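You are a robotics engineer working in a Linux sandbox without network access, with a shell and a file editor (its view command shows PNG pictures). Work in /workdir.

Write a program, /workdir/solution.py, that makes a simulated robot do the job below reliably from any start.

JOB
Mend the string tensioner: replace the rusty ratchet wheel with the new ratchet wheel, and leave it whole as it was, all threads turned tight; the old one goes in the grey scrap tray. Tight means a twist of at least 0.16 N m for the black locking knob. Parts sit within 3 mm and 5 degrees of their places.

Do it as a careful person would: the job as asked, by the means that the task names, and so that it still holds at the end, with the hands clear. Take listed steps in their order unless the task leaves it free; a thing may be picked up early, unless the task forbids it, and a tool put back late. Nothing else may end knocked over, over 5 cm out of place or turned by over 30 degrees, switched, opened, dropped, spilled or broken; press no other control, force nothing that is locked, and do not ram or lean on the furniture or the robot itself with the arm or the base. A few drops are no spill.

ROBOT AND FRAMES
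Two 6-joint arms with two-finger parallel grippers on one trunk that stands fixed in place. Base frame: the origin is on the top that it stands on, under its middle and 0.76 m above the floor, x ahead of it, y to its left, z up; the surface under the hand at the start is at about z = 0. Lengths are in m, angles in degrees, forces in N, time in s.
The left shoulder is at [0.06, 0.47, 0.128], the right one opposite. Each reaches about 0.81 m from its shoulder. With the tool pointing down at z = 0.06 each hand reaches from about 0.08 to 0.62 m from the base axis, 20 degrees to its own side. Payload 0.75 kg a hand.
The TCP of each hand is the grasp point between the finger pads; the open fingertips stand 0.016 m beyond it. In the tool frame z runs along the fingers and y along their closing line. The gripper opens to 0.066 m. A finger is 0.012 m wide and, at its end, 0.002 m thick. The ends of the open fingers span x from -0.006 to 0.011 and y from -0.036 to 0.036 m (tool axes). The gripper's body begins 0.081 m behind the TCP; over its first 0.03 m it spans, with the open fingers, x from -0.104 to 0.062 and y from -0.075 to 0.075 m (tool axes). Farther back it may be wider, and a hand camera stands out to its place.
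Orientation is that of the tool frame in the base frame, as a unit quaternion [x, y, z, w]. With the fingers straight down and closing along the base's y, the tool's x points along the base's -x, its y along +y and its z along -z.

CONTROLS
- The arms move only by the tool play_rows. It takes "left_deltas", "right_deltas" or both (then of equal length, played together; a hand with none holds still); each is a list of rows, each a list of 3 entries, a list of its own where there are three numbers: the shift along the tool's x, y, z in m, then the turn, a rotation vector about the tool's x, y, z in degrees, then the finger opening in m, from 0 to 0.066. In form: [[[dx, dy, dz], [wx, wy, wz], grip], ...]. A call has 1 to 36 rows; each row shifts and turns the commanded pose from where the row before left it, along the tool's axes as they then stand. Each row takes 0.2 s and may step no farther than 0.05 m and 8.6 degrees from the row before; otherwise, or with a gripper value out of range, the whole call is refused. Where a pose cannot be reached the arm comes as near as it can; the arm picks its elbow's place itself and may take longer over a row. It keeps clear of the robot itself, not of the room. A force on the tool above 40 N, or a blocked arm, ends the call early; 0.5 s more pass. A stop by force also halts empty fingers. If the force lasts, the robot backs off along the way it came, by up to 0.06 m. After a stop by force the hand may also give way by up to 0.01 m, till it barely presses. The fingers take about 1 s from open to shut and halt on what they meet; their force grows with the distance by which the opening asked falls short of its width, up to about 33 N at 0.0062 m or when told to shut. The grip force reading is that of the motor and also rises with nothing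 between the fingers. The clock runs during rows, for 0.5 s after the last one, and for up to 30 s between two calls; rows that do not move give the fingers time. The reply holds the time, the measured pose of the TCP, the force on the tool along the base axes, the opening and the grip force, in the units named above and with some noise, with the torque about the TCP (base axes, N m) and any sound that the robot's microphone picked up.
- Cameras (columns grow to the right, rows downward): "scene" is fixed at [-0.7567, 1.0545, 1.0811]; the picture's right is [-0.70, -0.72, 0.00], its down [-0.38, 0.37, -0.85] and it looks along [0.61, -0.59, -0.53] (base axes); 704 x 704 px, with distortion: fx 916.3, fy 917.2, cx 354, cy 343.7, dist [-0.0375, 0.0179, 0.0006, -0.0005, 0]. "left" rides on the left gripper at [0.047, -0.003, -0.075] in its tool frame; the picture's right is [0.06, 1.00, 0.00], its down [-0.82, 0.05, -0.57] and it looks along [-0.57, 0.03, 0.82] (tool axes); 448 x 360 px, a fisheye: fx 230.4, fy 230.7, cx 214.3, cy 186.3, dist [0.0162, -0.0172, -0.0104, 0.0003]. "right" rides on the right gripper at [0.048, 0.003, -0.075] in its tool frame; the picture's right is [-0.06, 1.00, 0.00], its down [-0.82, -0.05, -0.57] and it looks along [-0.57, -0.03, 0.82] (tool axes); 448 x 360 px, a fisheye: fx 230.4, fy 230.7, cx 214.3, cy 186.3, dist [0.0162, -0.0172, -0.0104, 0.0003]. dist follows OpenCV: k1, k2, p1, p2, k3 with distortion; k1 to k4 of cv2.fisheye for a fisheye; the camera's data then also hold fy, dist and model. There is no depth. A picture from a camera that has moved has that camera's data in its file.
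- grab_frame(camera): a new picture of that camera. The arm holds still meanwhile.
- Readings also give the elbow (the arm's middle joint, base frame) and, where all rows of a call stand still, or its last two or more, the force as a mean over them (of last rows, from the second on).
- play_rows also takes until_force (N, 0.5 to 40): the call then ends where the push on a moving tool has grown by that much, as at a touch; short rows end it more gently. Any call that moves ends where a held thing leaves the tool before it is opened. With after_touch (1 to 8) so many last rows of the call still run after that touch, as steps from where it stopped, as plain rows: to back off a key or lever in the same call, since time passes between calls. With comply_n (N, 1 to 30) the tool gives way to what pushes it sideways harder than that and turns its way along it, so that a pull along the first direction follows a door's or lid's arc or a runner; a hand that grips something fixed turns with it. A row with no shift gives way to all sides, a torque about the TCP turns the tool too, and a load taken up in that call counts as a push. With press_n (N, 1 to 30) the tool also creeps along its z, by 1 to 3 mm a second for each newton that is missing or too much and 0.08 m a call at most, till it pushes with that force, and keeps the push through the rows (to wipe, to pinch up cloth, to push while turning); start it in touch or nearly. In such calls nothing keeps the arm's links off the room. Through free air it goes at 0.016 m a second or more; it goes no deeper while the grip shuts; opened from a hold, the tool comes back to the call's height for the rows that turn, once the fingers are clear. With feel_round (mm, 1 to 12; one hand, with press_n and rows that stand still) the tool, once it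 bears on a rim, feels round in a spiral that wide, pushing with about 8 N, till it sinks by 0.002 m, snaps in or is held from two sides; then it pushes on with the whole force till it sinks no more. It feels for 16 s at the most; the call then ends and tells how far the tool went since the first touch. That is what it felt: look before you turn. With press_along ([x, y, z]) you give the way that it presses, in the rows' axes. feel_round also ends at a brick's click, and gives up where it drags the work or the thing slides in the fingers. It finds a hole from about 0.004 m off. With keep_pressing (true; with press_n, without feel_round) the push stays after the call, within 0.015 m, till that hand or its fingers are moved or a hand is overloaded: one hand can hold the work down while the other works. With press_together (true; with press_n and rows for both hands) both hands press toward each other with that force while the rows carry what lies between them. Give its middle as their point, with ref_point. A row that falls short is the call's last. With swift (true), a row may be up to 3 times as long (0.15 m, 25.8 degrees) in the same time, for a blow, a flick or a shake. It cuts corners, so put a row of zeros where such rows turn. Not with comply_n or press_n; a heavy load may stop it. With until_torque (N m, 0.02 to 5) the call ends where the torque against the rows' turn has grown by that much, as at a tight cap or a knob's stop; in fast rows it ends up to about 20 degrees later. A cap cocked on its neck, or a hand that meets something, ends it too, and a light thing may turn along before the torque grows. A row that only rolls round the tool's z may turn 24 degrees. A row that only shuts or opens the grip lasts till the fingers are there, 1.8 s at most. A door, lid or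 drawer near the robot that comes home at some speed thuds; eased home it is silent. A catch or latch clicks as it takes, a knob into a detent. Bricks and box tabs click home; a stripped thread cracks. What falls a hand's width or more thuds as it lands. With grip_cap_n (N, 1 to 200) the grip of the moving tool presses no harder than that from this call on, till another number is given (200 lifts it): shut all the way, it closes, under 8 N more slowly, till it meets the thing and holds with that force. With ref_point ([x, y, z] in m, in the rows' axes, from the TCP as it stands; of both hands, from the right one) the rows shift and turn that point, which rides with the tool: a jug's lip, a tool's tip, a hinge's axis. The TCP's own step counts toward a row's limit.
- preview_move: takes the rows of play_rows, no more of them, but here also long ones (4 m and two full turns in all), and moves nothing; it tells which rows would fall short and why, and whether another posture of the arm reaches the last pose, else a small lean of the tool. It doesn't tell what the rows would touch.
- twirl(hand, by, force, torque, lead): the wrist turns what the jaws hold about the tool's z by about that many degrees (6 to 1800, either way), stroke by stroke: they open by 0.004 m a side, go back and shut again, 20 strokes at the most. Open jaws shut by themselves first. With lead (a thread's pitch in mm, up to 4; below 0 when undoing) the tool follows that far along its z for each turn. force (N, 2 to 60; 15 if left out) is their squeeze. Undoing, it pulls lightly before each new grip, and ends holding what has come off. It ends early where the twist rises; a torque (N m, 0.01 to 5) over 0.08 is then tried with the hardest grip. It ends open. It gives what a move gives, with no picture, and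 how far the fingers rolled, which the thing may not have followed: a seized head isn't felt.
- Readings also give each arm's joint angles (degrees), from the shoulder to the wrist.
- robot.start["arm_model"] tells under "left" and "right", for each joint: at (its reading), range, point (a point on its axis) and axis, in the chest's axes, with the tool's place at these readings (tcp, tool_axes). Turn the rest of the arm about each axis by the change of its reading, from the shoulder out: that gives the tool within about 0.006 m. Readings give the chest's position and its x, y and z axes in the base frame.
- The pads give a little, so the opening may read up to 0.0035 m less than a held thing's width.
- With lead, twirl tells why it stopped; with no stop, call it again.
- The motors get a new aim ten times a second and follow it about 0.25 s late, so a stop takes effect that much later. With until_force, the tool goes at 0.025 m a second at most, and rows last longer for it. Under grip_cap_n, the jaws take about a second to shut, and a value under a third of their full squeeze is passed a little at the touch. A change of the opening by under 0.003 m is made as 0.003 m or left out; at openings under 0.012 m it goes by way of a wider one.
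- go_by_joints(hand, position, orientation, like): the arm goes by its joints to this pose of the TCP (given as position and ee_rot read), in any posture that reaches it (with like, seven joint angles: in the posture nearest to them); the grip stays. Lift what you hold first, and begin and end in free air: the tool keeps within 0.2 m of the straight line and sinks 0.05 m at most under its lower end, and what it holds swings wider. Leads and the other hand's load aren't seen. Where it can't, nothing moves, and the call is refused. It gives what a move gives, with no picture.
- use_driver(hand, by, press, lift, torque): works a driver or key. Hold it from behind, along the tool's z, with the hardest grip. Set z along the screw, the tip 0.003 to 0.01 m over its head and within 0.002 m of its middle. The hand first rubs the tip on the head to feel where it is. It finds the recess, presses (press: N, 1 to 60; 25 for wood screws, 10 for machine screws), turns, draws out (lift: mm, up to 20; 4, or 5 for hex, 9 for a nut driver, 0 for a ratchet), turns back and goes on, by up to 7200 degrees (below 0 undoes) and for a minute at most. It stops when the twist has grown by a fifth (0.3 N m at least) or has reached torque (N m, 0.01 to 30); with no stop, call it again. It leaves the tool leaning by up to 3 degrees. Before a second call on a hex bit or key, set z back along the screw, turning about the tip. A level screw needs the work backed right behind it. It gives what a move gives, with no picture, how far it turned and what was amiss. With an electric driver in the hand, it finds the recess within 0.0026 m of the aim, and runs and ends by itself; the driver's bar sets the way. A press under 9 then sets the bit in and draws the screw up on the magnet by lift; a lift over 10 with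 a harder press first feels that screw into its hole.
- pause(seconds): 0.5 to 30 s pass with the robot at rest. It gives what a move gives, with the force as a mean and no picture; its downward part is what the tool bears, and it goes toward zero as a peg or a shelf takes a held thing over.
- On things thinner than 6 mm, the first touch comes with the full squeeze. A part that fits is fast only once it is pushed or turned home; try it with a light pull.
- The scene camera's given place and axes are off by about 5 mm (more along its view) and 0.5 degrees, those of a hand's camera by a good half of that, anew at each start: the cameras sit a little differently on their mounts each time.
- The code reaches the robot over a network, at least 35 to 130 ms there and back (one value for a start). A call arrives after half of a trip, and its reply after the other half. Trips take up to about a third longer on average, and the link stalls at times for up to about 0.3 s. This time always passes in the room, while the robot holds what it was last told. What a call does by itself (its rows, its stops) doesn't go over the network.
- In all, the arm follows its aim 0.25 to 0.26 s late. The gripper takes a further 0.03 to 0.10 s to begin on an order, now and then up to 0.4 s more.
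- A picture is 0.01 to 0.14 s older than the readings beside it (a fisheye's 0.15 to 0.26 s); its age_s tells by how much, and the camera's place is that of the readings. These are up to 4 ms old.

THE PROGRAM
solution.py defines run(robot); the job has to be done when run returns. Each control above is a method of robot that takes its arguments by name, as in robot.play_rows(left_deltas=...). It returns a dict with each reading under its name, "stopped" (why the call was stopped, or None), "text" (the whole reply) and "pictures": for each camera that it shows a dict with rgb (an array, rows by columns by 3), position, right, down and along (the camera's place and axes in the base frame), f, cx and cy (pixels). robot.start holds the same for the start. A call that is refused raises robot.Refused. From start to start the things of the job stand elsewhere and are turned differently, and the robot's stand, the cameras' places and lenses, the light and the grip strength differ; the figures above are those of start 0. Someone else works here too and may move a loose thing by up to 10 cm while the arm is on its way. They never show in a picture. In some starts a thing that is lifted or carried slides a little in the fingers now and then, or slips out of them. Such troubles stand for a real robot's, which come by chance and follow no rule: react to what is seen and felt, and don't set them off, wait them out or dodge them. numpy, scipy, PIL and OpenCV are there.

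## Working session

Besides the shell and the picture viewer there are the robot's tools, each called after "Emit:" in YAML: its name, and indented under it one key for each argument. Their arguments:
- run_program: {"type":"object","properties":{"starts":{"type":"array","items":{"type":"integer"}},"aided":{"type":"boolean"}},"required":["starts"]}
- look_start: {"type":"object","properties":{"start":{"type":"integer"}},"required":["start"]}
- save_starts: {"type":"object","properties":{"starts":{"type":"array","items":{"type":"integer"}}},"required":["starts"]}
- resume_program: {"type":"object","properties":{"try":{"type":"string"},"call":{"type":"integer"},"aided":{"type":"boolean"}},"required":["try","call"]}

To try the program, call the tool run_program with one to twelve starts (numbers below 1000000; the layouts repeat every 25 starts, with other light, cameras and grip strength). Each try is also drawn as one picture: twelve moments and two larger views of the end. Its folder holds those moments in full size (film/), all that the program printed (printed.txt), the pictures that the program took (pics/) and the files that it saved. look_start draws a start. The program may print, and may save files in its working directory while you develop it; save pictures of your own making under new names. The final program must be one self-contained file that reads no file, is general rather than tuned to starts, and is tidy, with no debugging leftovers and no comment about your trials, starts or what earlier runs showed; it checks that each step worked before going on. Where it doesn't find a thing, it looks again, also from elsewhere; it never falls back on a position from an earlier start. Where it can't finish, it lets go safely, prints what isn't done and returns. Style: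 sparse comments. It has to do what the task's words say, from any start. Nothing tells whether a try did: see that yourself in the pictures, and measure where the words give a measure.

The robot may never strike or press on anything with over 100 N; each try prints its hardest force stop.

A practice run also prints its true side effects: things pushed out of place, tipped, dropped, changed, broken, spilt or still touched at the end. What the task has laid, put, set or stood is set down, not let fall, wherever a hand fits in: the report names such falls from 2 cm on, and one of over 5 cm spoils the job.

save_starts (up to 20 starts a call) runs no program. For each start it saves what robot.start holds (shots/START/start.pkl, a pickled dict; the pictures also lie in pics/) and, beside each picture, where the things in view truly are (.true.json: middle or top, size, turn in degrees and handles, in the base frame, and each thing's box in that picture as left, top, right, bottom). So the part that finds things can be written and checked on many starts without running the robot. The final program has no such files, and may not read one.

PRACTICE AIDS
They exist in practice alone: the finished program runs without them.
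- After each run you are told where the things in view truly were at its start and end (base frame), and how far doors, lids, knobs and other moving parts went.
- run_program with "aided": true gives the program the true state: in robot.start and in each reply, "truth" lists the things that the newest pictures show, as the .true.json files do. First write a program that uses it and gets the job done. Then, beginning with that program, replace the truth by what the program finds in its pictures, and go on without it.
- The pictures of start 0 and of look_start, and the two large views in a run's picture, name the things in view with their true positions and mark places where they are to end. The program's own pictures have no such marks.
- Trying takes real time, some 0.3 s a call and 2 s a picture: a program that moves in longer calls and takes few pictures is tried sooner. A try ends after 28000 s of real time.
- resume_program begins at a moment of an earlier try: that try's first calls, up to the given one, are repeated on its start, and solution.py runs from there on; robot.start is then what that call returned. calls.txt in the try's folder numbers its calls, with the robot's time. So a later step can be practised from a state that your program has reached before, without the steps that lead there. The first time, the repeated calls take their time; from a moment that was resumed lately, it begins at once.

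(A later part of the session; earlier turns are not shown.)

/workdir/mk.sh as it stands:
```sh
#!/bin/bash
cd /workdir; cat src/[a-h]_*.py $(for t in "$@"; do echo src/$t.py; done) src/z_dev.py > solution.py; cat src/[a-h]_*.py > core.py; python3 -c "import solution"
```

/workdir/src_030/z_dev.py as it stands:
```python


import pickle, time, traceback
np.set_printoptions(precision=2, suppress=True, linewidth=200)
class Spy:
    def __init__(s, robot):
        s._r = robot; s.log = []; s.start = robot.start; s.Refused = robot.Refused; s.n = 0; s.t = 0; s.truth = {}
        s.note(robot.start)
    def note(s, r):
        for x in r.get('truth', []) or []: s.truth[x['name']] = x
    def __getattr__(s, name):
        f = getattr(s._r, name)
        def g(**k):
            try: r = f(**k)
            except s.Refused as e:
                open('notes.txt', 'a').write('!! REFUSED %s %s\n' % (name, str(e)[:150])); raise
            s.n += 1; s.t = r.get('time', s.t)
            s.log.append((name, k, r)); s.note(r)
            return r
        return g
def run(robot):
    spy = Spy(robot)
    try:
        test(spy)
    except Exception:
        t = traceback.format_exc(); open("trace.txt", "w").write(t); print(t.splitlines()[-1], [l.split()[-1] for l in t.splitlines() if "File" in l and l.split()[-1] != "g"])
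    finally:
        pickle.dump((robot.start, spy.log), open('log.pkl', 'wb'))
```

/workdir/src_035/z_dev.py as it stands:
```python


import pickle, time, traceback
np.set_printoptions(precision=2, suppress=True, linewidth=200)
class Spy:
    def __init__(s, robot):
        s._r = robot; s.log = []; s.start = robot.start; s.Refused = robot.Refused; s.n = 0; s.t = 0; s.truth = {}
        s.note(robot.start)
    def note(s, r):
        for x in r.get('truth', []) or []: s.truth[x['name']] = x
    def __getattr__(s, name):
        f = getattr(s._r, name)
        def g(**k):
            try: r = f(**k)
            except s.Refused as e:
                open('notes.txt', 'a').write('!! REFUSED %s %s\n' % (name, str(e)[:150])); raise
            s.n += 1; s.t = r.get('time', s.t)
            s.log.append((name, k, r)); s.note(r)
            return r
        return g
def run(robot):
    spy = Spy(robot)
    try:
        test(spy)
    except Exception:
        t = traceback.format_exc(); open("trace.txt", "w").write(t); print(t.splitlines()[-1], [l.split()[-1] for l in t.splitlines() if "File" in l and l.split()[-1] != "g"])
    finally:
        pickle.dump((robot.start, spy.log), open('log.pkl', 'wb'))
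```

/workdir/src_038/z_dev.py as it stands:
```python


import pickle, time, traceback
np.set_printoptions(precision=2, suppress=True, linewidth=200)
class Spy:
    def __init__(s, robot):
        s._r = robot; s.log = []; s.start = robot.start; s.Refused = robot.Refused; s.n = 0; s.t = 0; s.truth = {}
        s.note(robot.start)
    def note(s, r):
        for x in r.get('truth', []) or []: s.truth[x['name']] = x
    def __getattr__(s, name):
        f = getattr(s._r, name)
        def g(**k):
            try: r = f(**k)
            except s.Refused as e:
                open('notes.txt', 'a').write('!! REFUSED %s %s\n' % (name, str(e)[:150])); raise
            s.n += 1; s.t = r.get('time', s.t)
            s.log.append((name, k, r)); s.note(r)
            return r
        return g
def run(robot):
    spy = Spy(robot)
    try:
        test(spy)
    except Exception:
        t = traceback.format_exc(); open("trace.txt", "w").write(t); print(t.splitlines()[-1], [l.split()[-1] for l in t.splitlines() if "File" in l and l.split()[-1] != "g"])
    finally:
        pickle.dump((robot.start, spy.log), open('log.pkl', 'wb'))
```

Emit:
run_program:
  starts: [100,101,102,103,104,105,106,107,108,109,110,111]

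```text
start 100: the program ran to its end; ended at 676 s after 388 calls; force stops 0; side effects: none; picture: runs/039_start100/film.png
truly, at the start (base frame, m): tensioner base middle [0.29, -0.054, 0.061], turned -76.0 degrees; new ratchet wheel middle [0.217, 0.25, 0.016], turned 8.0 degrees; brass drum half middle [0.29, -0.054, 0.052], turned -76.0 degrees; blue drum half middle [0.29, -0.054, 0.066], turned -76.0 degrees; white nylon collar middle [0.29, -0.054, 0.081], turned -76.0 degrees; red hand wheel middle [0.29, -0.054, 0.098], turned -76.0 degrees; black locking knob middle [0.29, -0.054, 0.12], turned -76.0 degrees; rusty ratchet wheel middle [0.29, -0.054, 0.038], turned -76.0 degrees; winder scrap top [0.295, -0.33, 0.004], turned -114.0 degrees; grey scrap tray middle [0.295, -0.33, 0.016], turned -114.0 degrees; string hook middle [0.403, 0.603, 0.006], turned 96.0 degrees; stringing awl middle [0.396, 0.667, 0.006], turned 70.0 degrees; spare part board middle [0.244, 0.222, 0.01], turned -98.0 degrees
truly, at the end (base frame, m): tensioner base middle [0.29, -0.055, 0.061], turned -76.0 degrees; new ratchet wheel middle [0.29, -0.055, 0.038], turned -16.0 degrees; brass drum half middle [0.29, -0.055, 0.052], turned -82.0 degrees; blue drum half middle [0.29, -0.055, 0.066], turned -76.0 degrees; white nylon collar middle [0.29, -0.055, 0.081], turned -76.0 degrees; red hand wheel middle [0.29, -0.055, 0.098], turned -78.0 degrees; black locking knob middle [0.29, -0.055, 0.12], turned -62.0 degrees; rusty ratchet wheel middle [0.297, -0.328, 0.012], turned 154.0 degrees; winder scrap top [0.295, -0.33, 0.004], turned -114.0 degrees; grey scrap tray middle [0.295, -0.33, 0.016], turned -114.0 degrees; spare part board middle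 [0.244, 0.222, 0.01], turned -98.0 degrees; string hook middle [0.403, 0.603, 0.006], turned 96.0 degrees; tensioner leaflet middle [0.536, -0.091, 0.133], turned -85.0 degrees
The tensioner is mended.

start 101: the program ran to its end; ended at 671 s after 381 calls; force stops 0; side effects: none; picture: runs/039_start101/film.png
truly, at the start (base frame, m): tensioner base middle [0.191, -0.048, 0.061], turned -97.0 degrees; new ratchet wheel middle [0.123, 0.212, 0.015], turned 118.0 degrees; brass drum half middle [0.191, -0.048, 0.052], turned -97.0 degrees; blue drum half middle [0.191, -0.048, 0.066], turned -97.0 degrees; white nylon collar middle [0.191, -0.048, 0.081], turned -97.0 degrees; red hand wheel middle [0.191, -0.048, 0.098], turned -97.0 degrees; black locking knob middle [0.191, -0.048, 0.12], turned -97.0 degrees; rusty ratchet wheel middle [0.191, -0.048, 0.038], turned -97.0 degrees; winder scrap top [0.219, -0.351, 0.004], turned -58.0 degrees; grey scrap tray middle [0.219, -0.351, 0.016], turned -58.0 degrees; string hook middle [0.303, 0.603, 0.006], turned 96.0 degrees; stringing awl middle [0.296, 0.667, 0.006], turned 70.0 degrees; purple racket string middle [0.54, 0.457, 0.001]; tensioner leaflet middle [0.434, -0.052, 0.133], turned -94.0 degrees; spare part board middle [0.169, 0.207, 0.01], turned -67.0 degrees; torn-off packet strip middle [0.514, 0.664, 0.0], its own corners [[0.563, 0.64, 0.0], [0.569, 0.658, 0.0], [0.465, 0.688, 0.0], [0.46, 0.67, 0.0]], 100% lying open
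truly, at the end (base frame, m): tensioner base middle [0.192, -0.049, 0.061], turned -97.0 degrees; new ratchet wheel middle [0.191, -0.048, 0.038], turned 38.0 degrees; brass drum half middle [0.192, -0.049, 0.052], turned -98.0 degrees; blue drum half middle [0.191, -0.048, 0.066], turned -99.0 degrees; white nylon collar middle [0.192, -0.049, 0.081], turned -98.0 degrees; red hand wheel middle [0.192, -0.049, 0.098], turned -98.0 degrees; black locking knob middle [0.192, -0.049, 0.12], turned -115.0 degrees; rusty ratchet wheel middle [0.221, -0.35, 0.012], turned -148.0 degrees; winder scrap top [0.219, -0.351, 0.004], turned -58.0 degrees; grey scrap tray middle [0.219, -0.351, 0.016], turned -58.0 degrees; spare part board middle [0.169, 0.207, 0.01], turned -67.0 degrees; string hook middle [0.303, 0.603, 0.006], turned 96.0 degrees; stringing awl middle [0.296, 0.667, 0.006], turned 70.0 degrees; purple racket string middle [0.54, 0.457, 0.001]; tensioner leaflet middle [0.434, -0.052, 0.133], turned -94.0 degrees
Trying again: the left arm cannot reach [ 0.178 -0.064  0.108].
The tensioner is mended.

start 102: the program ran to its end; ended at 693 s after 392 calls; force stops 0; side effects: none; picture: runs/039_start102/film.png
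truly, at the start (base frame, m): tensioner base middle [0.2, -0.021, 0.061], turned -57.0 degrees; new ratchet wheel middle [0.198, 0.234, 0.015], turned 53.0 degrees; brass drum half middle [0.2, -0.021, 0.052], turned -57.0 degrees; blue drum half middle [0.2, -0.021, 0.066], turned -57.0 degrees; white nylon collar middle [0.2, -0.021, 0.081], turned -57.0 degrees; red hand wheel middle [0.2, -0.021, 0.098], turned -57.0 degrees; black locking knob middle [0.2, -0.021, 0.12], turned -57.0 degrees; rusty ratchet wheel middle [0.2, -0.021, 0.038], turned -57.0 degrees; winder scrap top [0.235, -0.272, 0.004], turned -56.0 degrees; grey scrap tray middle [0.235, -0.272, 0.016], turned -56.0 degrees; string hook middle [0.303, 0.603, 0.006], turned 96.0 degrees; tensioner leaflet middle [0.441, -0.108, 0.133], turned -90.0 degrees; stringing awl middle [0.296, 0.667, 0.006], turned 70.0 degrees; purple racket string middle [0.54, 0.457, 0.001]; spare part board middle [0.141, 0.226, 0.01], turned -113.0 degrees; clipper lever middle [0.408, 0.772, 0.013], turned to -0.0 degrees (shut 0.0, open 16.0)
truly, at the end (base frame, m): tensioner base middle [0.2, -0.021, 0.061], turned -57.0 degrees; new ratchet wheel middle [0.2, -0.022, 0.038], turned 17.0 degrees; brass drum half middle [0.2, -0.022, 0.052], turned -57.0 degrees; blue drum half middle [0.2, -0.021, 0.066], turned -57.0 degrees; white nylon collar middle [0.2, -0.021, 0.081], turned -58.0 degrees; red hand wheel middle [0.2, -0.021, 0.098], turned -58.0 degrees; black locking knob middle [0.2, -0.021, 0.12], turned -26.0 degrees; rusty ratchet wheel middle [0.235, -0.272, 0.012], turned -147.0 degrees; winder scrap top [0.235, -0.272, 0.004], turned -56.0 degrees; grey scrap tray middle [0.235, -0.272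, 0.016], turned -56.0 degrees; spare part board middle [0.141, 0.226, 0.01], turned -113.0 degrees; string hook middle [0.303, 0.603, 0.006], turned 96.0 degrees; stringing awl middle [0.296, 0.667, 0.006], turned 70.0 degrees; tensioner leaflet middle [0.441, -0.108, 0.133], turned -90.0 degrees; purple racket string middle [0.54, 0.457, 0.001]
truly, parts that move: clipper lever turns from 0 (shut) to 16 (open) degrees: -0 at the start, -0 to -0 on the way, -0 at the end
The tensioner is mended.

start 103: the program ran to its end; ended at 765 s after 416 calls; force stops 0; side effects: none; picture: runs/039_start103/film.png
truly, at the start (base frame, m): tensioner base middle [0.178, 0.022, 0.061], turned -106.0 degrees; new ratchet wheel middle [0.16, 0.214, 0.016], turned -70.0 degrees; brass drum half middle [0.178, 0.022, 0.052], turned -106.0 degrees; blue drum half middle [0.178, 0.022, 0.066], turned -106.0 degrees; white nylon collar middle [0.178, 0.022, 0.081], turned -106.0 degrees; red hand wheel middle [0.178, 0.022, 0.098], turned -106.0 degrees; black locking knob middle [0.178, 0.022, 0.12], turned -106.0 degrees; rusty ratchet wheel middle [0.178, 0.022, 0.038], turned -106.0 degrees; winder scrap top [0.264, -0.348, 0.004], turned -110.0 degrees; tensioner leaflet middle [0.491, -0.186, 0.133], turned -99.0 degrees; string hook middle [0.353, 0.603, 0.006], turned 96.0 degrees; grey scrap tray middle [0.264, -0.348, 0.016], turned -110.0 degrees; stringing awl middle [0.346, 0.667, 0.006], turned 70.0 degrees; spare part board middle [0.191, 0.208, 0.01], turned -94.0 degrees; purple racket string middle [0.59, 0.457, 0.001]
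truly, at the end (base frame, m): tensioner base middle [0.178, 0.022, 0.061], turned -107.0 degrees; new ratchet wheel middle [0.179, 0.023, 0.038], turned -154.0 degrees; brass drum half middle [0.178, 0.023, 0.052], turned -107.0 degrees; blue drum half middle [0.179, 0.022, 0.066], turned -106.0 degrees; white nylon collar middle [0.178, 0.022, 0.081], turned -105.0 degrees; red hand wheel middle [0.178, 0.022, 0.098], turned -115.0 degrees; black locking knob middle [0.178, 0.022, 0.12], turned 173.0 degrees; rusty ratchet wheel middle [0.267, -0.346, 0.012], turned 160.0 degrees; winder scrap top [0.264, -0.348, 0.004], turned -110.0 degrees; grey scrap tray middle [0.264, -0.348, 0.016], turned -110.0 degrees; spare part board middle [0.191, 0.208, 0.01], turned -94.0 degrees; tensioner leaflet middle [0.491, -0.186, 0.133], turned -99.0 degrees; purple racket string middle [0.59, 0.457, 0.001]
truly, parts that move: pliers handle turns from 0 (shut) to 32 (open) degrees: 0 at the start, 0 to 0 on the way, 0 at the end
The tensioner is mended.

start 104: the program ran to its end; ended at 700 s after 375 calls; force stops 0; side effects: none; picture: runs/039_start104/film.png
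truly, at the start (base frame, m): tensioner base middle [0.229, 0.041, 0.061], turned -119.0 degrees; new ratchet wheel middle [0.297, 0.283, 0.015], turned 126.0 degrees; brass drum half middle [0.229, 0.041, 0.052], turned -119.0 degrees; blue drum half middle [0.229, 0.041, 0.066], turned -119.0 degrees; white nylon collar middle [0.229, 0.041, 0.081], turned -119.0 degrees; red hand wheel middle [0.229, 0.041, 0.098], turned -119.0 degrees; black locking knob middle [0.229, 0.041, 0.12], turned -119.0 degrees; rusty ratchet wheel middle [0.229, 0.041, 0.038], turned -119.0 degrees; winder scrap top [0.343, -0.312, 0.004], turned -93.0 degrees; spare part board middle [0.255, 0.25, 0.01], turned -99.0 degrees; tensioner leaflet middle [0.544, -0.074, 0.133], turned -93.0 degrees; grey scrap tray middle [0.343, -0.312, 0.016], turned -93.0 degrees
truly, at the end (base frame, m): tensioner base middle [0.229, 0.041, 0.061], turned -119.0 degrees; new ratchet wheel middle [0.23, 0.041, 0.038], turned 121.0 degrees; brass drum half middle [0.23, 0.041, 0.052], turned -118.0 degrees; blue drum half middle [0.23, 0.041, 0.066], turned -128.0 degrees; white nylon collar middle [0.23, 0.041, 0.081], turned -141.0 degrees; red hand wheel middle [0.23, 0.041, 0.098], turned -119.0 degrees; black locking knob middle [0.229, 0.041, 0.12], turned 146.0 degrees; rusty ratchet wheel middle [0.345, -0.31, 0.012], turned 177.0 degrees; winder scrap top [0.343, -0.312, 0.004], turned -93.0 degrees; spare part board middle [0.255, 0.25, 0.01], turned -99.0 degrees; grey scrap tray middle [0.343, -0.312, 0.016], turned -93.0 degrees
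The tensioner is mended.

start 105: the program ran to its end; ended at 663 s after 361 calls; force stops 0; side effects: none; picture: runs/039_start105/film.png
truly, at the start (base frame, m): tensioner base middle [0.207, -0.035, 0.061], turned -145.0 degrees; new ratchet wheel middle [0.206, 0.23, 0.015], turned -122.0 degrees; brass drum half middle [0.207, -0.035, 0.052], turned -145.0 degrees; blue drum half middle [0.207, -0.035, 0.066], turned -145.0 degrees; white nylon collar middle [0.207, -0.035, 0.081], turned -145.0 degrees; red hand wheel middle [0.207, -0.035, 0.098], turned -145.0 degrees; black locking knob middle [0.207, -0.035, 0.12], turned -145.0 degrees; rusty ratchet wheel middle [0.207, -0.035, 0.038], turned -145.0 degrees; winder scrap top [0.311, -0.327, 0.004], turned -86.0 degrees; grey scrap tray middle [0.311, -0.327, 0.016], turned -86.0 degrees; string hook middle [0.403, 0.603, 0.006], turned 96.0 degrees; stringing awl middle [0.396, 0.667, 0.006], turned 70.0 degrees; tensioner leaflet middle [0.525, -0.027, 0.133], turned -95.0 degrees; purple racket string middle [0.64, 0.457, 0.001]; spare part board middle [0.261, 0.233, 0.01], turned -112.0 degrees; torn-off packet strip middle [0.614, 0.664, 0.0], its own corners [[0.663, 0.64, 0.0], [0.669, 0.658, 0.0], [0.565, 0.688, 0.0], [0.56, 0.67, 0.0]], 100% lying open
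truly, at the end (base frame, m): tensioner base middle [0.208, -0.036, 0.061], turned -145.0 degrees; new ratchet wheel middle [0.208, -0.035, 0.038], turned 109.0 degrees; brass drum half middle [0.208, -0.036, 0.052], turned -146.0 degrees; blue drum half middle [0.208, -0.036, 0.066], turned -144.0 degrees; red hand wheel middle [0.208, -0.036, 0.098], turned -144.0 degrees; black locking knob middle [0.208, -0.036, 0.12], turned 159.0 degrees; rusty ratchet wheel middle [0.31, -0.326, 0.012], turned -175.0 degrees; winder scrap top [0.311, -0.327, 0.004], turned -86.0 degrees; grey scrap tray middle [0.311, -0.327, 0.016], turned -86.0 degrees; spare part board middle [0.261, 0.233, 0.01], turned -112.0 degrees; string hook middle [0.403, 0.603, 0.006], turned 96.0 degrees; stringing awl middle [0.396, 0.667, 0.006], turned 70.0 degrees
The tensioner is mended.

start 106: the program ran to its end; ended at 681 s after 389 calls; force stops 0; side effects: none; picture: runs/039_start106/film.png
truly, at the start (base frame, m): tensioner base middle [0.164, -0.066, 0.061], turned -76.0 degrees; new ratchet wheel middle [0.227, 0.272, 0.015], turned -77.0 degrees; brass drum half middle [0.164, -0.066, 0.052], turned -76.0 degrees; blue drum half middle [0.164, -0.066, 0.066], turned -76.0 degrees; white nylon collar middle [0.164, -0.066, 0.081], turned -76.0 degrees; red hand wheel middle [0.164, -0.066, 0.098], turned -76.0 degrees; black locking knob middle [0.164, -0.066, 0.12], turned -76.0 degrees; rusty ratchet wheel middle [0.164, -0.066, 0.038], turned -76.0 degrees; winder scrap top [0.305, -0.309, 0.004], turned -91.0 degrees; grey scrap tray middle [0.305, -0.309, 0.016], turned -91.0 degrees; string hook middle [0.403, 0.603, 0.006], turned 96.0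 degrees; stringing awl middle [0.396, 0.667, 0.006], turned 70.0 degrees; spare part board middle [0.273, 0.267, 0.01], turned -67.0 degrees; purple racket string middle [0.64, 0.457, 0.001]; tensioner leaflet middle [0.52, -0.155, 0.133], turned -89.0 degrees; torn-off packet strip middle [0.614, 0.664, 0.0], its own corners [[0.663, 0.64, 0.0], [0.669, 0.658, 0.0], [0.565, 0.688, 0.0], [0.56, 0.67, 0.0]], 100% lying open
truly, at the end (base frame, m): tensioner base middle [0.164, -0.067, 0.061], turned -76.0 degrees; new ratchet wheel middle [0.163, -0.068, 0.038], turned -116.0 degrees; brass drum half middle [0.164, -0.067, 0.052], turned -83.0 degrees; blue drum half middle [0.163, -0.067, 0.066], turned -75.0 degrees; white nylon collar middle [0.164, -0.068, 0.081], turned -68.0 degrees; red hand wheel middle [0.164, -0.067, 0.098], turned -83.0 degrees; black locking knob middle [0.164, -0.067, 0.12], turned -82.0 degrees; rusty ratchet wheel middle [0.304, -0.304, 0.012], turned 179.0 degrees; winder scrap top [0.305, -0.303, 0.004], turned -91.0 degrees; grey scrap tray middle [0.305, -0.303, 0.016], turned -91.0 degrees; spare part board middle [0.273, 0.267, 0.01], turned -67.0 degrees; string hook middle [0.403, 0.603, 0.006], turned 96.0 degrees; stringing awl middle [0.396, 0.667, 0.006], turned 70.0 degrees; tensioner leaflet middle [0.52, -0.155, 0.133], turned -89.0 degrees
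The tensioner is mended.

start 107: the program ran to its end; ended at 714 s after 420 calls; force stops 0; side effects: none; picture: runs/039_start107/film.png
truly, at the start (base frame, m): tensioner base middle [0.202, -0.097, 0.061], turned -101.0 degrees; new ratchet wheel middle [0.241, 0.255, 0.016], turned -43.0 degrees; brass drum half middle [0.202, -0.097, 0.052], turned -101.0 degrees; blue drum half middle [0.202, -0.097, 0.066], turned -101.0 degrees; white nylon collar middle [0.202, -0.097, 0.081], turned -101.0 degrees; red hand wheel middle [0.202, -0.097, 0.098], turned -101.0 degrees; black locking knob middle [0.202, -0.097, 0.12], turned -101.0 degrees; rusty ratchet wheel middle [0.202, -0.097, 0.038], turned -101.0 degrees; winder scrap top [0.299, -0.337, 0.004], turned -63.0 degrees; grey scrap tray middle [0.299, -0.337, 0.016], turned -63.0 degrees; string hook middle [0.403, 0.603, 0.006], turned 96.0 degrees; stringing awl middle [0.396, 0.667, 0.006], turned 70.0 degrees; purple racket string middle [0.64, 0.457, 0.001]; spare part board middle [0.212, 0.246, 0.01], turned -124.0 degrees; torn-off packet strip middle [0.615, 0.664, 0.0], its own corners [[0.664, 0.639, 0.0], [0.669, 0.658, 0.0], [0.565, 0.688, 0.0], [0.56, 0.67, 0.0]], 100% lying open; tensioner leaflet middle [0.511, -0.096, 0.133], turned -92.0 degrees
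truly, at the end (base frame, m): tensioner base middle [0.202, -0.097, 0.061], turned -101.0 degrees; new ratchet wheel middle [0.203, -0.096, 0.038], turned -164.0 degrees; brass drum half middle [0.203, -0.096, 0.052], turned -101.0 degrees; blue drum half middle [0.203, -0.096, 0.066], turned -103.0 degrees; white nylon collar middle [0.203, -0.097, 0.081], turned -103.0 degrees; red hand wheel middle [0.203, -0.097, 0.098], turned -93.0 degrees; black locking knob middle [0.202, -0.097, 0.12], turned 168.0 degrees; rusty ratchet wheel middle [0.297, -0.336, 0.012], turned -154.0 degrees; winder scrap top [0.299, -0.337, 0.004], turned -63.0 degrees; grey scrap tray middle [0.299, -0.337, 0.016], turned -63.0 degrees; spare part board middle [0.212, 0.246, 0.01], turned -124.0 degrees; string hook middle [0.403, 0.603, 0.006], turned 96.0 degrees; stringing awl middle [0.396, 0.667, 0.006], turned 70.0 degrees; tensioner leaflet middle [0.511, -0.096, 0.133], turned -92.0 degrees
The tensioner is mended.

start 108: the program ran to its end; ended at 724 s after 436 calls; force stops 0; side effects: none; picture: runs/039_start108/film.png
truly, at the start (base frame, m): tensioner base middle [0.198, -0.083, 0.061], turned -38.0 degrees; new ratchet wheel middle [0.17, 0.236, 0.014], turned 33.0 degrees; brass drum half middle [0.198, -0.083, 0.052], turned -38.0 degrees; blue drum half middle [0.198, -0.083, 0.066], turned -38.0 degrees; white nylon collar middle [0.198, -0.083, 0.081], turned -38.0 degrees; red hand wheel middle [0.198, -0.083, 0.098], turned -38.0 degrees; black locking knob middle [0.198, -0.083, 0.12], turned -38.0 degrees; rusty ratchet wheel middle [0.198, -0.083, 0.038], turned -38.0 degrees; winder scrap top [0.196, -0.324, 0.004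], turned -107.0 degrees; string hook middle [0.303, 0.553, 0.006], turned 96.0 degrees; grey scrap tray middle [0.196, -0.324, 0.016], turned -107.0 degrees; stringing awl middle [0.296, 0.617, 0.006], turned 70.0 degrees; purple racket string middle [0.54, 0.407, 0.001]; tensioner leaflet middle [0.436, -0.123, 0.133], turned -92.0 degrees; torn-off packet strip middle [0.514, 0.614, 0.0], its own corners [[0.563, 0.59, 0.0], [0.569, 0.608, 0.0], [0.465, 0.638, 0.0], [0.46, 0.62, 0.0]], 100% lying open; clipper lever middle [0.408, 0.722, 0.013], turned to -0.0 degrees (shut 0.0, open 16.0)
truly, at the end (base frame, m): tensioner base middle [0.198, -0.084, 0.061], turned -39.0 degrees; new ratchet wheel middle [0.198, -0.084, 0.038], turned 84.0 degrees; brass drum half middle [0.198, -0.084, 0.052], turned -39.0 degrees; blue drum half middle [0.198, -0.084, 0.066], turned -39.0 degrees; white nylon collar middle [0.198, -0.084, 0.081], turned -39.0 degrees; red hand wheel middle [0.198, -0.084, 0.098], turned -39.0 degrees; black locking knob middle [0.198, -0.084, 0.12], turned -10.0 degrees; rusty ratchet wheel middle [0.196, -0.323, 0.012], turned 163.0 degrees; winder scrap top [0.196, -0.324, 0.004], turned -107.0 degrees; grey scrap tray middle [0.196, -0.324, 0.016], turned -107.0 degrees; spare part board middle [0.169, 0.184, 0.01], turned -96.0 degrees; string hook middle [0.303, 0.553, 0.006], turned 96.0 degrees; stringing awl middle [0.296, 0.617, 0.006], turned 70.0 degrees; tensioner leaflet middle [0.436, -0.123, 0.133], turned -92.0 degrees; purple racket string middle [0.54, 0.407, 0.001]
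truly, parts that move: clipper lever turns from 0 (shut) to 16 (open) degrees: -0 at the start, -0 to -0 on the way, -0 at the end
The tensioner is mended.

start 109: the program ran to its end; ended at 942 s after 569 calls; force stops 0; side effects: none; picture: runs/039_start109/film.png
truly, at the start (base frame, m): tensioner base middle [0.23, -0.052, 0.061], turned -63.0 degrees; new ratchet wheel middle [0.218, 0.247, 0.015], turned 39.0 degrees; brass drum half middle [0.23, -0.052, 0.052], turned -63.0 degrees; blue drum half middle [0.23, -0.052, 0.066], turned -63.0 degrees; white nylon collar middle [0.23, -0.052, 0.081], turned -63.0 degrees; red hand wheel middle [0.23, -0.052, 0.098], turned -63.0 degrees; black locking knob middle [0.23, -0.052, 0.12], turned -63.0 degrees; rusty ratchet wheel middle [0.23, -0.052, 0.038], turned -63.0 degrees; winder scrap top [0.315, -0.302, 0.004], turned -78.0 degrees; grey scrap tray middle [0.315, -0.302, 0.016], turned -78.0 degrees; string hook middle [0.403, 0.603, 0.006], turned 96.0 degrees; stringing awl middle [0.396, 0.667, 0.006], turned 70.0 degrees; tensioner leaflet middle [0.535, -0.148, 0.133], turned -84.0 degrees; purple racket string middle [0.64, 0.457, 0.001]; spare part board middle [0.256, 0.265, 0.01], turned -67.0 degrees; torn-off packet strip middle [0.615, 0.664, 0.0], its own corners [[0.664, 0.639, 0.0], [0.669, 0.658, 0.0], [0.565, 0.688, 0.0], [0.56, 0.67, 0.0]], 100% lying open
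truly, at the end (base frame, m): tensioner base middle [0.23, -0.052, 0.061], turned -63.0 degrees; new ratchet wheel middle [0.231, -0.052, 0.038], turned -16.0 degrees; brass drum half middle [0.23, -0.052, 0.052], turned -61.0 degrees; blue drum half middle [0.23, -0.052, 0.066], turned -63.0 degrees; white nylon collar middle [0.23, -0.052, 0.081], turned -72.0 degrees; red hand wheel middle [0.23, -0.052, 0.098], turned -39.0 degrees; black locking knob middle [0.23, -0.052, 0.12], turned -19.0 degrees; rusty ratchet wheel middle [0.315, -0.301, 0.012], turned -168.0 degrees; winder scrap top [0.315, -0.302, 0.004], turned -78.0 degrees; spare part board middle [0.256, 0.265, 0.01], turned -67.0 degrees; grey scrap tray middle [0.315, -0.302, 0.016], turned -78.0 degrees; string hook middle [0.403, 0.603, 0.006], turned 96.0 degrees; stringing awl middle [0.396, 0.667, 0.006], turned 70.0 degrees; tensioner leaflet middle [0.535, -0.148, 0.133], turned -84.0 degrees
Trying again: the red hand wheel is not where it should be.
Trying again: the black locking knob did not go onto the spindle.
The tensioner is mended.

start 110: the program ran to its end; ended at 735 s after 407 calls; force stops 0; side effects: none; picture: runs/039_start110/film.png
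truly, at the start (base frame, m): tensioner base middle [0.25, -0.099, 0.061], turned -96.0 degrees; new ratchet wheel middle [0.217, 0.254, 0.016], turned 103.0 degrees; brass drum half middle [0.25, -0.099, 0.052], turned -96.0 degrees; blue drum half middle [0.25, -0.099, 0.066], turned -96.0 degrees; white nylon collar middle [0.25, -0.099, 0.081], turned -96.0 degrees; red hand wheel middle [0.25, -0.099, 0.098], turned -96.0 degrees; black locking knob middle [0.25, -0.099, 0.12], turned -96.0 degrees; rusty ratchet wheel middle [0.25, -0.099, 0.038], turned -96.0 degrees; winder scrap top [0.3, -0.324, 0.004], turned -75.0 degrees; grey scrap tray middle [0.3, -0.324, 0.016], turned -75.0 degrees; string hook middle [0.403, 0.603, 0.006], turned 96.0 degrees; stringing awl middle [0.396, 0.667, 0.006], turned 70.0 degrees; spare part board middle [0.25, 0.234, 0.01], turned -75.0 degrees; tensioner leaflet middle [0.513, -0.076, 0.133], turned -93.0 degrees
truly, at the end (base frame, m): tensioner base middle [0.25, -0.099, 0.061], turned -96.0 degrees; new ratchet wheel middle [0.25, -0.099, 0.038], turned 60.0 degrees; brass drum half middle [0.25, -0.098, 0.052], turned -97.0 degrees; blue drum half middle [0.25, -0.098, 0.066], turned -92.0 degrees; white nylon collar middle [0.25, -0.098, 0.081], turned -106.0 degrees; red hand wheel middle [0.25, -0.098, 0.098], turned -96.0 degrees; black locking knob middle [0.25, -0.099, 0.12], turned -92.0 degrees; rusty ratchet wheel middle [0.299, -0.323, 0.012], turned -165.0 degrees; winder scrap top [0.3, -0.324, 0.004], turned -75.0 degrees; grey scrap tray middle [0.3, -0.324, 0.016], turned -75.0 degrees; spare part board middle [0.25, 0.234, 0.01], turned -75.0 degrees; string hook middle [0.403, 0.603, 0.006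], turned 96.0 degrees; stringing awl middle [0.396, 0.667, 0.006], turned 70.0 degrees; tensioner leaflet middle [0.513, -0.076, 0.133], turned -93.0 degrees
The tensioner is mended.

start 111: the program ran to its end; ended at 813 s after 469 calls; force stops 0; side effects: none; picture: runs/039_start111/film.png
truly, at the start (base frame, m): tensioner base middle [0.246, -0.001, 0.061], turned -100.0 degrees; new ratchet wheel middle [0.245, 0.28, 0.014], turned -2.0 degrees; brass drum half middle [0.246, -0.001, 0.052], turned -100.0 degrees; blue drum half middle [0.246, -0.001, 0.066], turned -100.0 degrees; white nylon collar middle [0.246, -0.001, 0.081], turned -100.0 degrees; red hand wheel middle [0.246, -0.001, 0.098], turned -100.0 degrees; black locking knob middle [0.246, -0.001, 0.12], turned -100.0 degrees; rusty ratchet wheel middle [0.246, -0.001, 0.038], turned -100.0 degrees; winder scrap top [0.241, -0.299, 0.004], turned -77.0 degrees; grey scrap tray middle [0.241, -0.299, 0.016], turned -77.0 degrees; tensioner leaflet middle [0.475, -0.072, 0.133], turned -95.0 degrees; spare part board middle [0.207, 0.228, 0.01], turned -73.0 degrees
truly, at the end (base frame, m): tensioner base middle [0.246, -0.001, 0.061], turned -100.0 degrees; new ratchet wheel middle [0.246, -0.001, 0.038], turned -138.0 degrees; brass drum half middle [0.247, -0.001, 0.052], turned -100.0 degrees; blue drum half middle [0.247, 0.0, 0.066], turned -102.0 degrees; white nylon collar middle [0.247, -0.001, 0.081], turned -89.0 degrees; red hand wheel middle [0.247, 0.0, 0.098], turned -95.0 degrees; black locking knob middle [0.246, -0.001, 0.12], turned -133.0 degrees; rusty ratchet wheel middle [0.239, -0.3, 0.012], turned -167.0 degrees; winder scrap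 top [0.241, -0.299, 0.004], turned -77.0 degrees; grey scrap tray middle [0.241, -0.299, 0.016], turned -77.0 degrees; spare part board middle [0.206, 0.228, 0.01], turned -73.0 degrees; string hook middle [0.353, 0.603, 0.006], turned 96.0 degrees; stringing awl middle [0.346, 0.667, 0.006], turned 70.0 degrees; tensioner leaflet middle [0.475, -0.072, 0.133], turned -95.0 degrees; purple racket string middle [0.59, 0.457, 0.001]
Trying again: the blue drum half is not where it should be.
The tensioner is mended.
```

View /workdir/runs/039_start105/film.png

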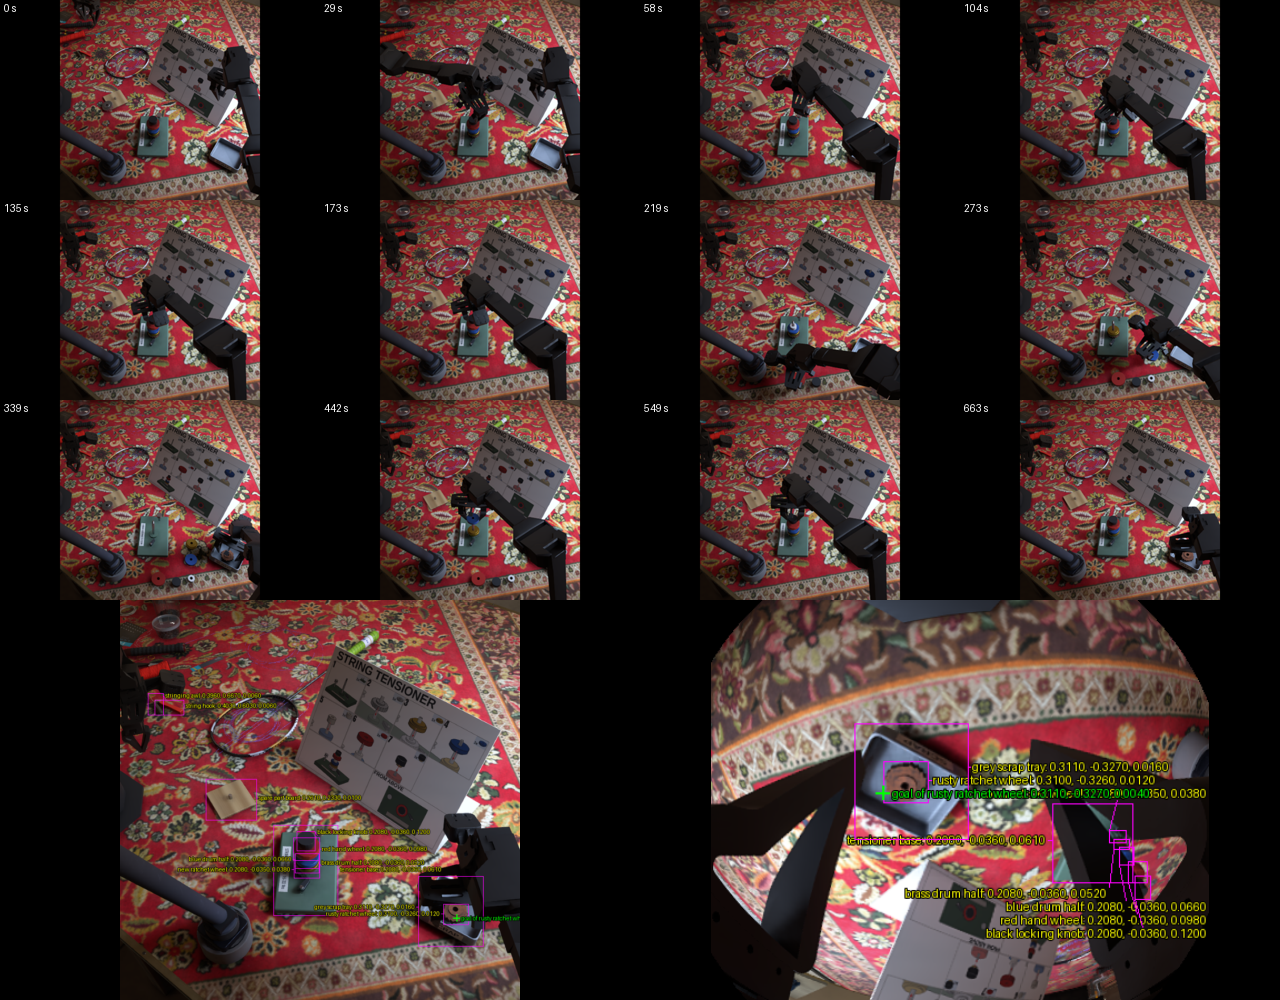

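```bash
cd /workdir; ls runs/039_start109 runs/039_start109/film; ls runs/039_start109/pics | wc -l; tail -32 runs/039_start105/calls.txt | cut -c1-220
```

```text
runs/039_start109:
calls.txt
film
film.png
pics
printed.txt
solution.py

runs/039_start109/film:
00_0s.png
01_45s.png
02_77s.png
03_124s.png
04_187s.png
05_232s.png
06_323s.png
07_402s.png
08_552s.png
09_764s.png
10_847s.png
11_942s.png
258
330 602.0 s play_rows
331 603.4 s play_rows
332 608.6 s play_rows
333 609.6 s play_rows
334 613.2 s play_rows
335 614.6 s play_rows
336 620.3 s play_rows
337 621.3 s play_rows
338 624.9 s play_rows
339 626.3 s play_rows
340 627.8 s play_rows
341 628.6 s go_by_joints
342 629.6 s play_rows
343 631.4 s play_rows
344 632.4 s play_rows
345 634.8 s play_rows
346 637.2 s play_rows
347 638.8 s play_rows
348 640.0 s play_rows
349 643.3 s play_rows
350 644.1 s go_by_joints
351 645.7 s play_rows
352 647.3 s play_rows
353 647.4 s grab_frame
354 652.0 s play_rows
355 652.8 s go_by_joints
356 652.9 s grab_frame
357 657.0 s play_rows
358 657.8 s go_by_joints
359 657.9 s grab_frame
360 662.0 s play_rows
361 662.8 s go_by_joints
```

```bash
cd /workdir && ls runs/039_start109/pics/*.png | tail -48 | xargs -n1 basename | tr '\n' ' '; awk '$2>640 && $2<880' runs/039_start109/calls.txt | awk '{printf "%s:%s:%s ", $1,$2,substr($4,1,2)}'
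```

```text
385_right.png 388_right.png 391_right.png 397_right.png 400_right.png 407_right.png 410_right.png 413_right.png 419_right.png 425_right.png 427_right.png 433_right.png 435_right.png 440_right.png 442_right.png 450_right.png 452_right.png 460_right.png 462_right.png 467_right.png 469_right.png 474_right.png 478_right.png 485_right.png 489_right.png 492_right.png 495_right.png 498_right.png 501_right.png 504_right.png 507_right.png 514_right.png 520_right.png 522_right.png 527_right.png 529_right.png 539_right.png 541_right.png 547_right.png 549_right.png 556_right.png 558_right.png 564_right.png 566_right.png 571_right.png 612_right.png 615_right.png 618_right.png 377:640.8:pl 378:642.6:pl 379:643.4:go 380:644.7:pl 381:644.8:gr 382:646.2:pl 383:646.2:gr 384:648.7:pl 385:650.3:pl 386:651.2:go 387:652.5:pl 388:652.6:gr 389:654.0:pl 390:654.0:gr 391:656.4:pl 392:658.2:pl 393:659.0:go 394:660.4:pl 395:660.5:gr 396:661.9:pl 397:661.9:gr 398:664.3:pl 399:666.7:pl 400:669.0:pl 401:671.4:pl 402:672.9:pl 403:673.6:go 404:675.0:pl 405:675.1:gr 406:676.5:pl 407:676.6:gr 408:679.0:pl 409:681.3:pl 410:683.8:pl 411:685.2:pl 412:686.0:go 413:687.4:pl 414:687.4:gr 415:688.8:pl 416:688.9:gr 417:691.3:pl 418:692.6:pl 419:693.4:go 420:694.8:pl 421:694.9:gr 422:696.3:pl 423:696.3:gr 424:698.7:pl 425:700.2:pl 426:701.0:go 427:702.4:pl 428:702.4:gr 429:703.8:pl 430:707.1:pl 431:707.9:go 432:708.0:gr 433:709.6:pl 434:712.2:pl 435:713.0:go 436:714.4:pl 437:716.0:pl 438:717.5:pl 439:717.6:gr 440:724.4:pl 441:725.2:go 442:725.3:gr 443:730.3:pl 444:731.0:go 445:731.1:gr 446:736.1:pl 447:736.9:go 448:737.0:gr 449:743.5:pl 450:744.2:go 451:744.3:gr 452:748.3:pl 453:749.0:go 454:749.1:gr 455:751.9:pl 456:752.7:go 457:752.8:gr 458:754.1:pl 459:756.5:pl 460:756.6:gr 461:758.2:pl 462:759.5:pl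 463:761.1:pl 464:763.9:pl 465:764.7:go 466:764.7:gr 467:767.1:pl 468:769.5:pl 469:770.9:pl 470:771.6:go 471:773.1:pl 472:773.2:gr 473:774.6:pl 474:774.7:gr 475:777.0:pl 476:778.5:pl 477:779.3:go 478:780.6:pl 479:780.7:gr 480:782.1:pl 481:782.3:gr 482:784.7:pl 483:787.1:pl 484:789.5:pl 485:791.8:pl 486:794.2:pl 487:796.5:pl 488:798.1:pl 489:798.9:go 490:800.3:pl 491:800.4:gr 492:801.8:pl 493:801.8:gr 494:804.2:pl 495:805.6:pl 496:806.4:go 497:807.8:pl 498:807.8:gr 499:809.2:pl 500:809.3:gr 501:811.7:pl 502:814.0:pl 503:816.4:pl 504:817.9:pl 505:818.7:go 506:820.0:pl 507:820.1:gr 508:821.6:pl 509:821.6:gr 510:824.0:pl 511:826.4:pl 512:827.9:pl 513:828.6:go 514:830.0:pl 515:830.1:gr 516:831.5:pl 517:831.6:gr 518:834.0:pl 519:835.9:pl 520:836.7:go 521:838.0:pl 522:838.1:gr 523:841.7:pl 524:843.5:pl 525:847.1:pl 526:848.0:pl 527:850.4:pl 528:852.0:pl 529:855.6:pl 530:857.4:pl 531:861.0:pl 532:862.4:pl 533:866.0:pl 534:866.9:pl 535:870.5:pl 536:871.7:pl 537:877.2:pl 538:878.2:pl 
```

```bash
cd /workdir && ./mk.sh tj && grep -n "PROBE =" solution.py
```

```text
1636:PROBE = True
```

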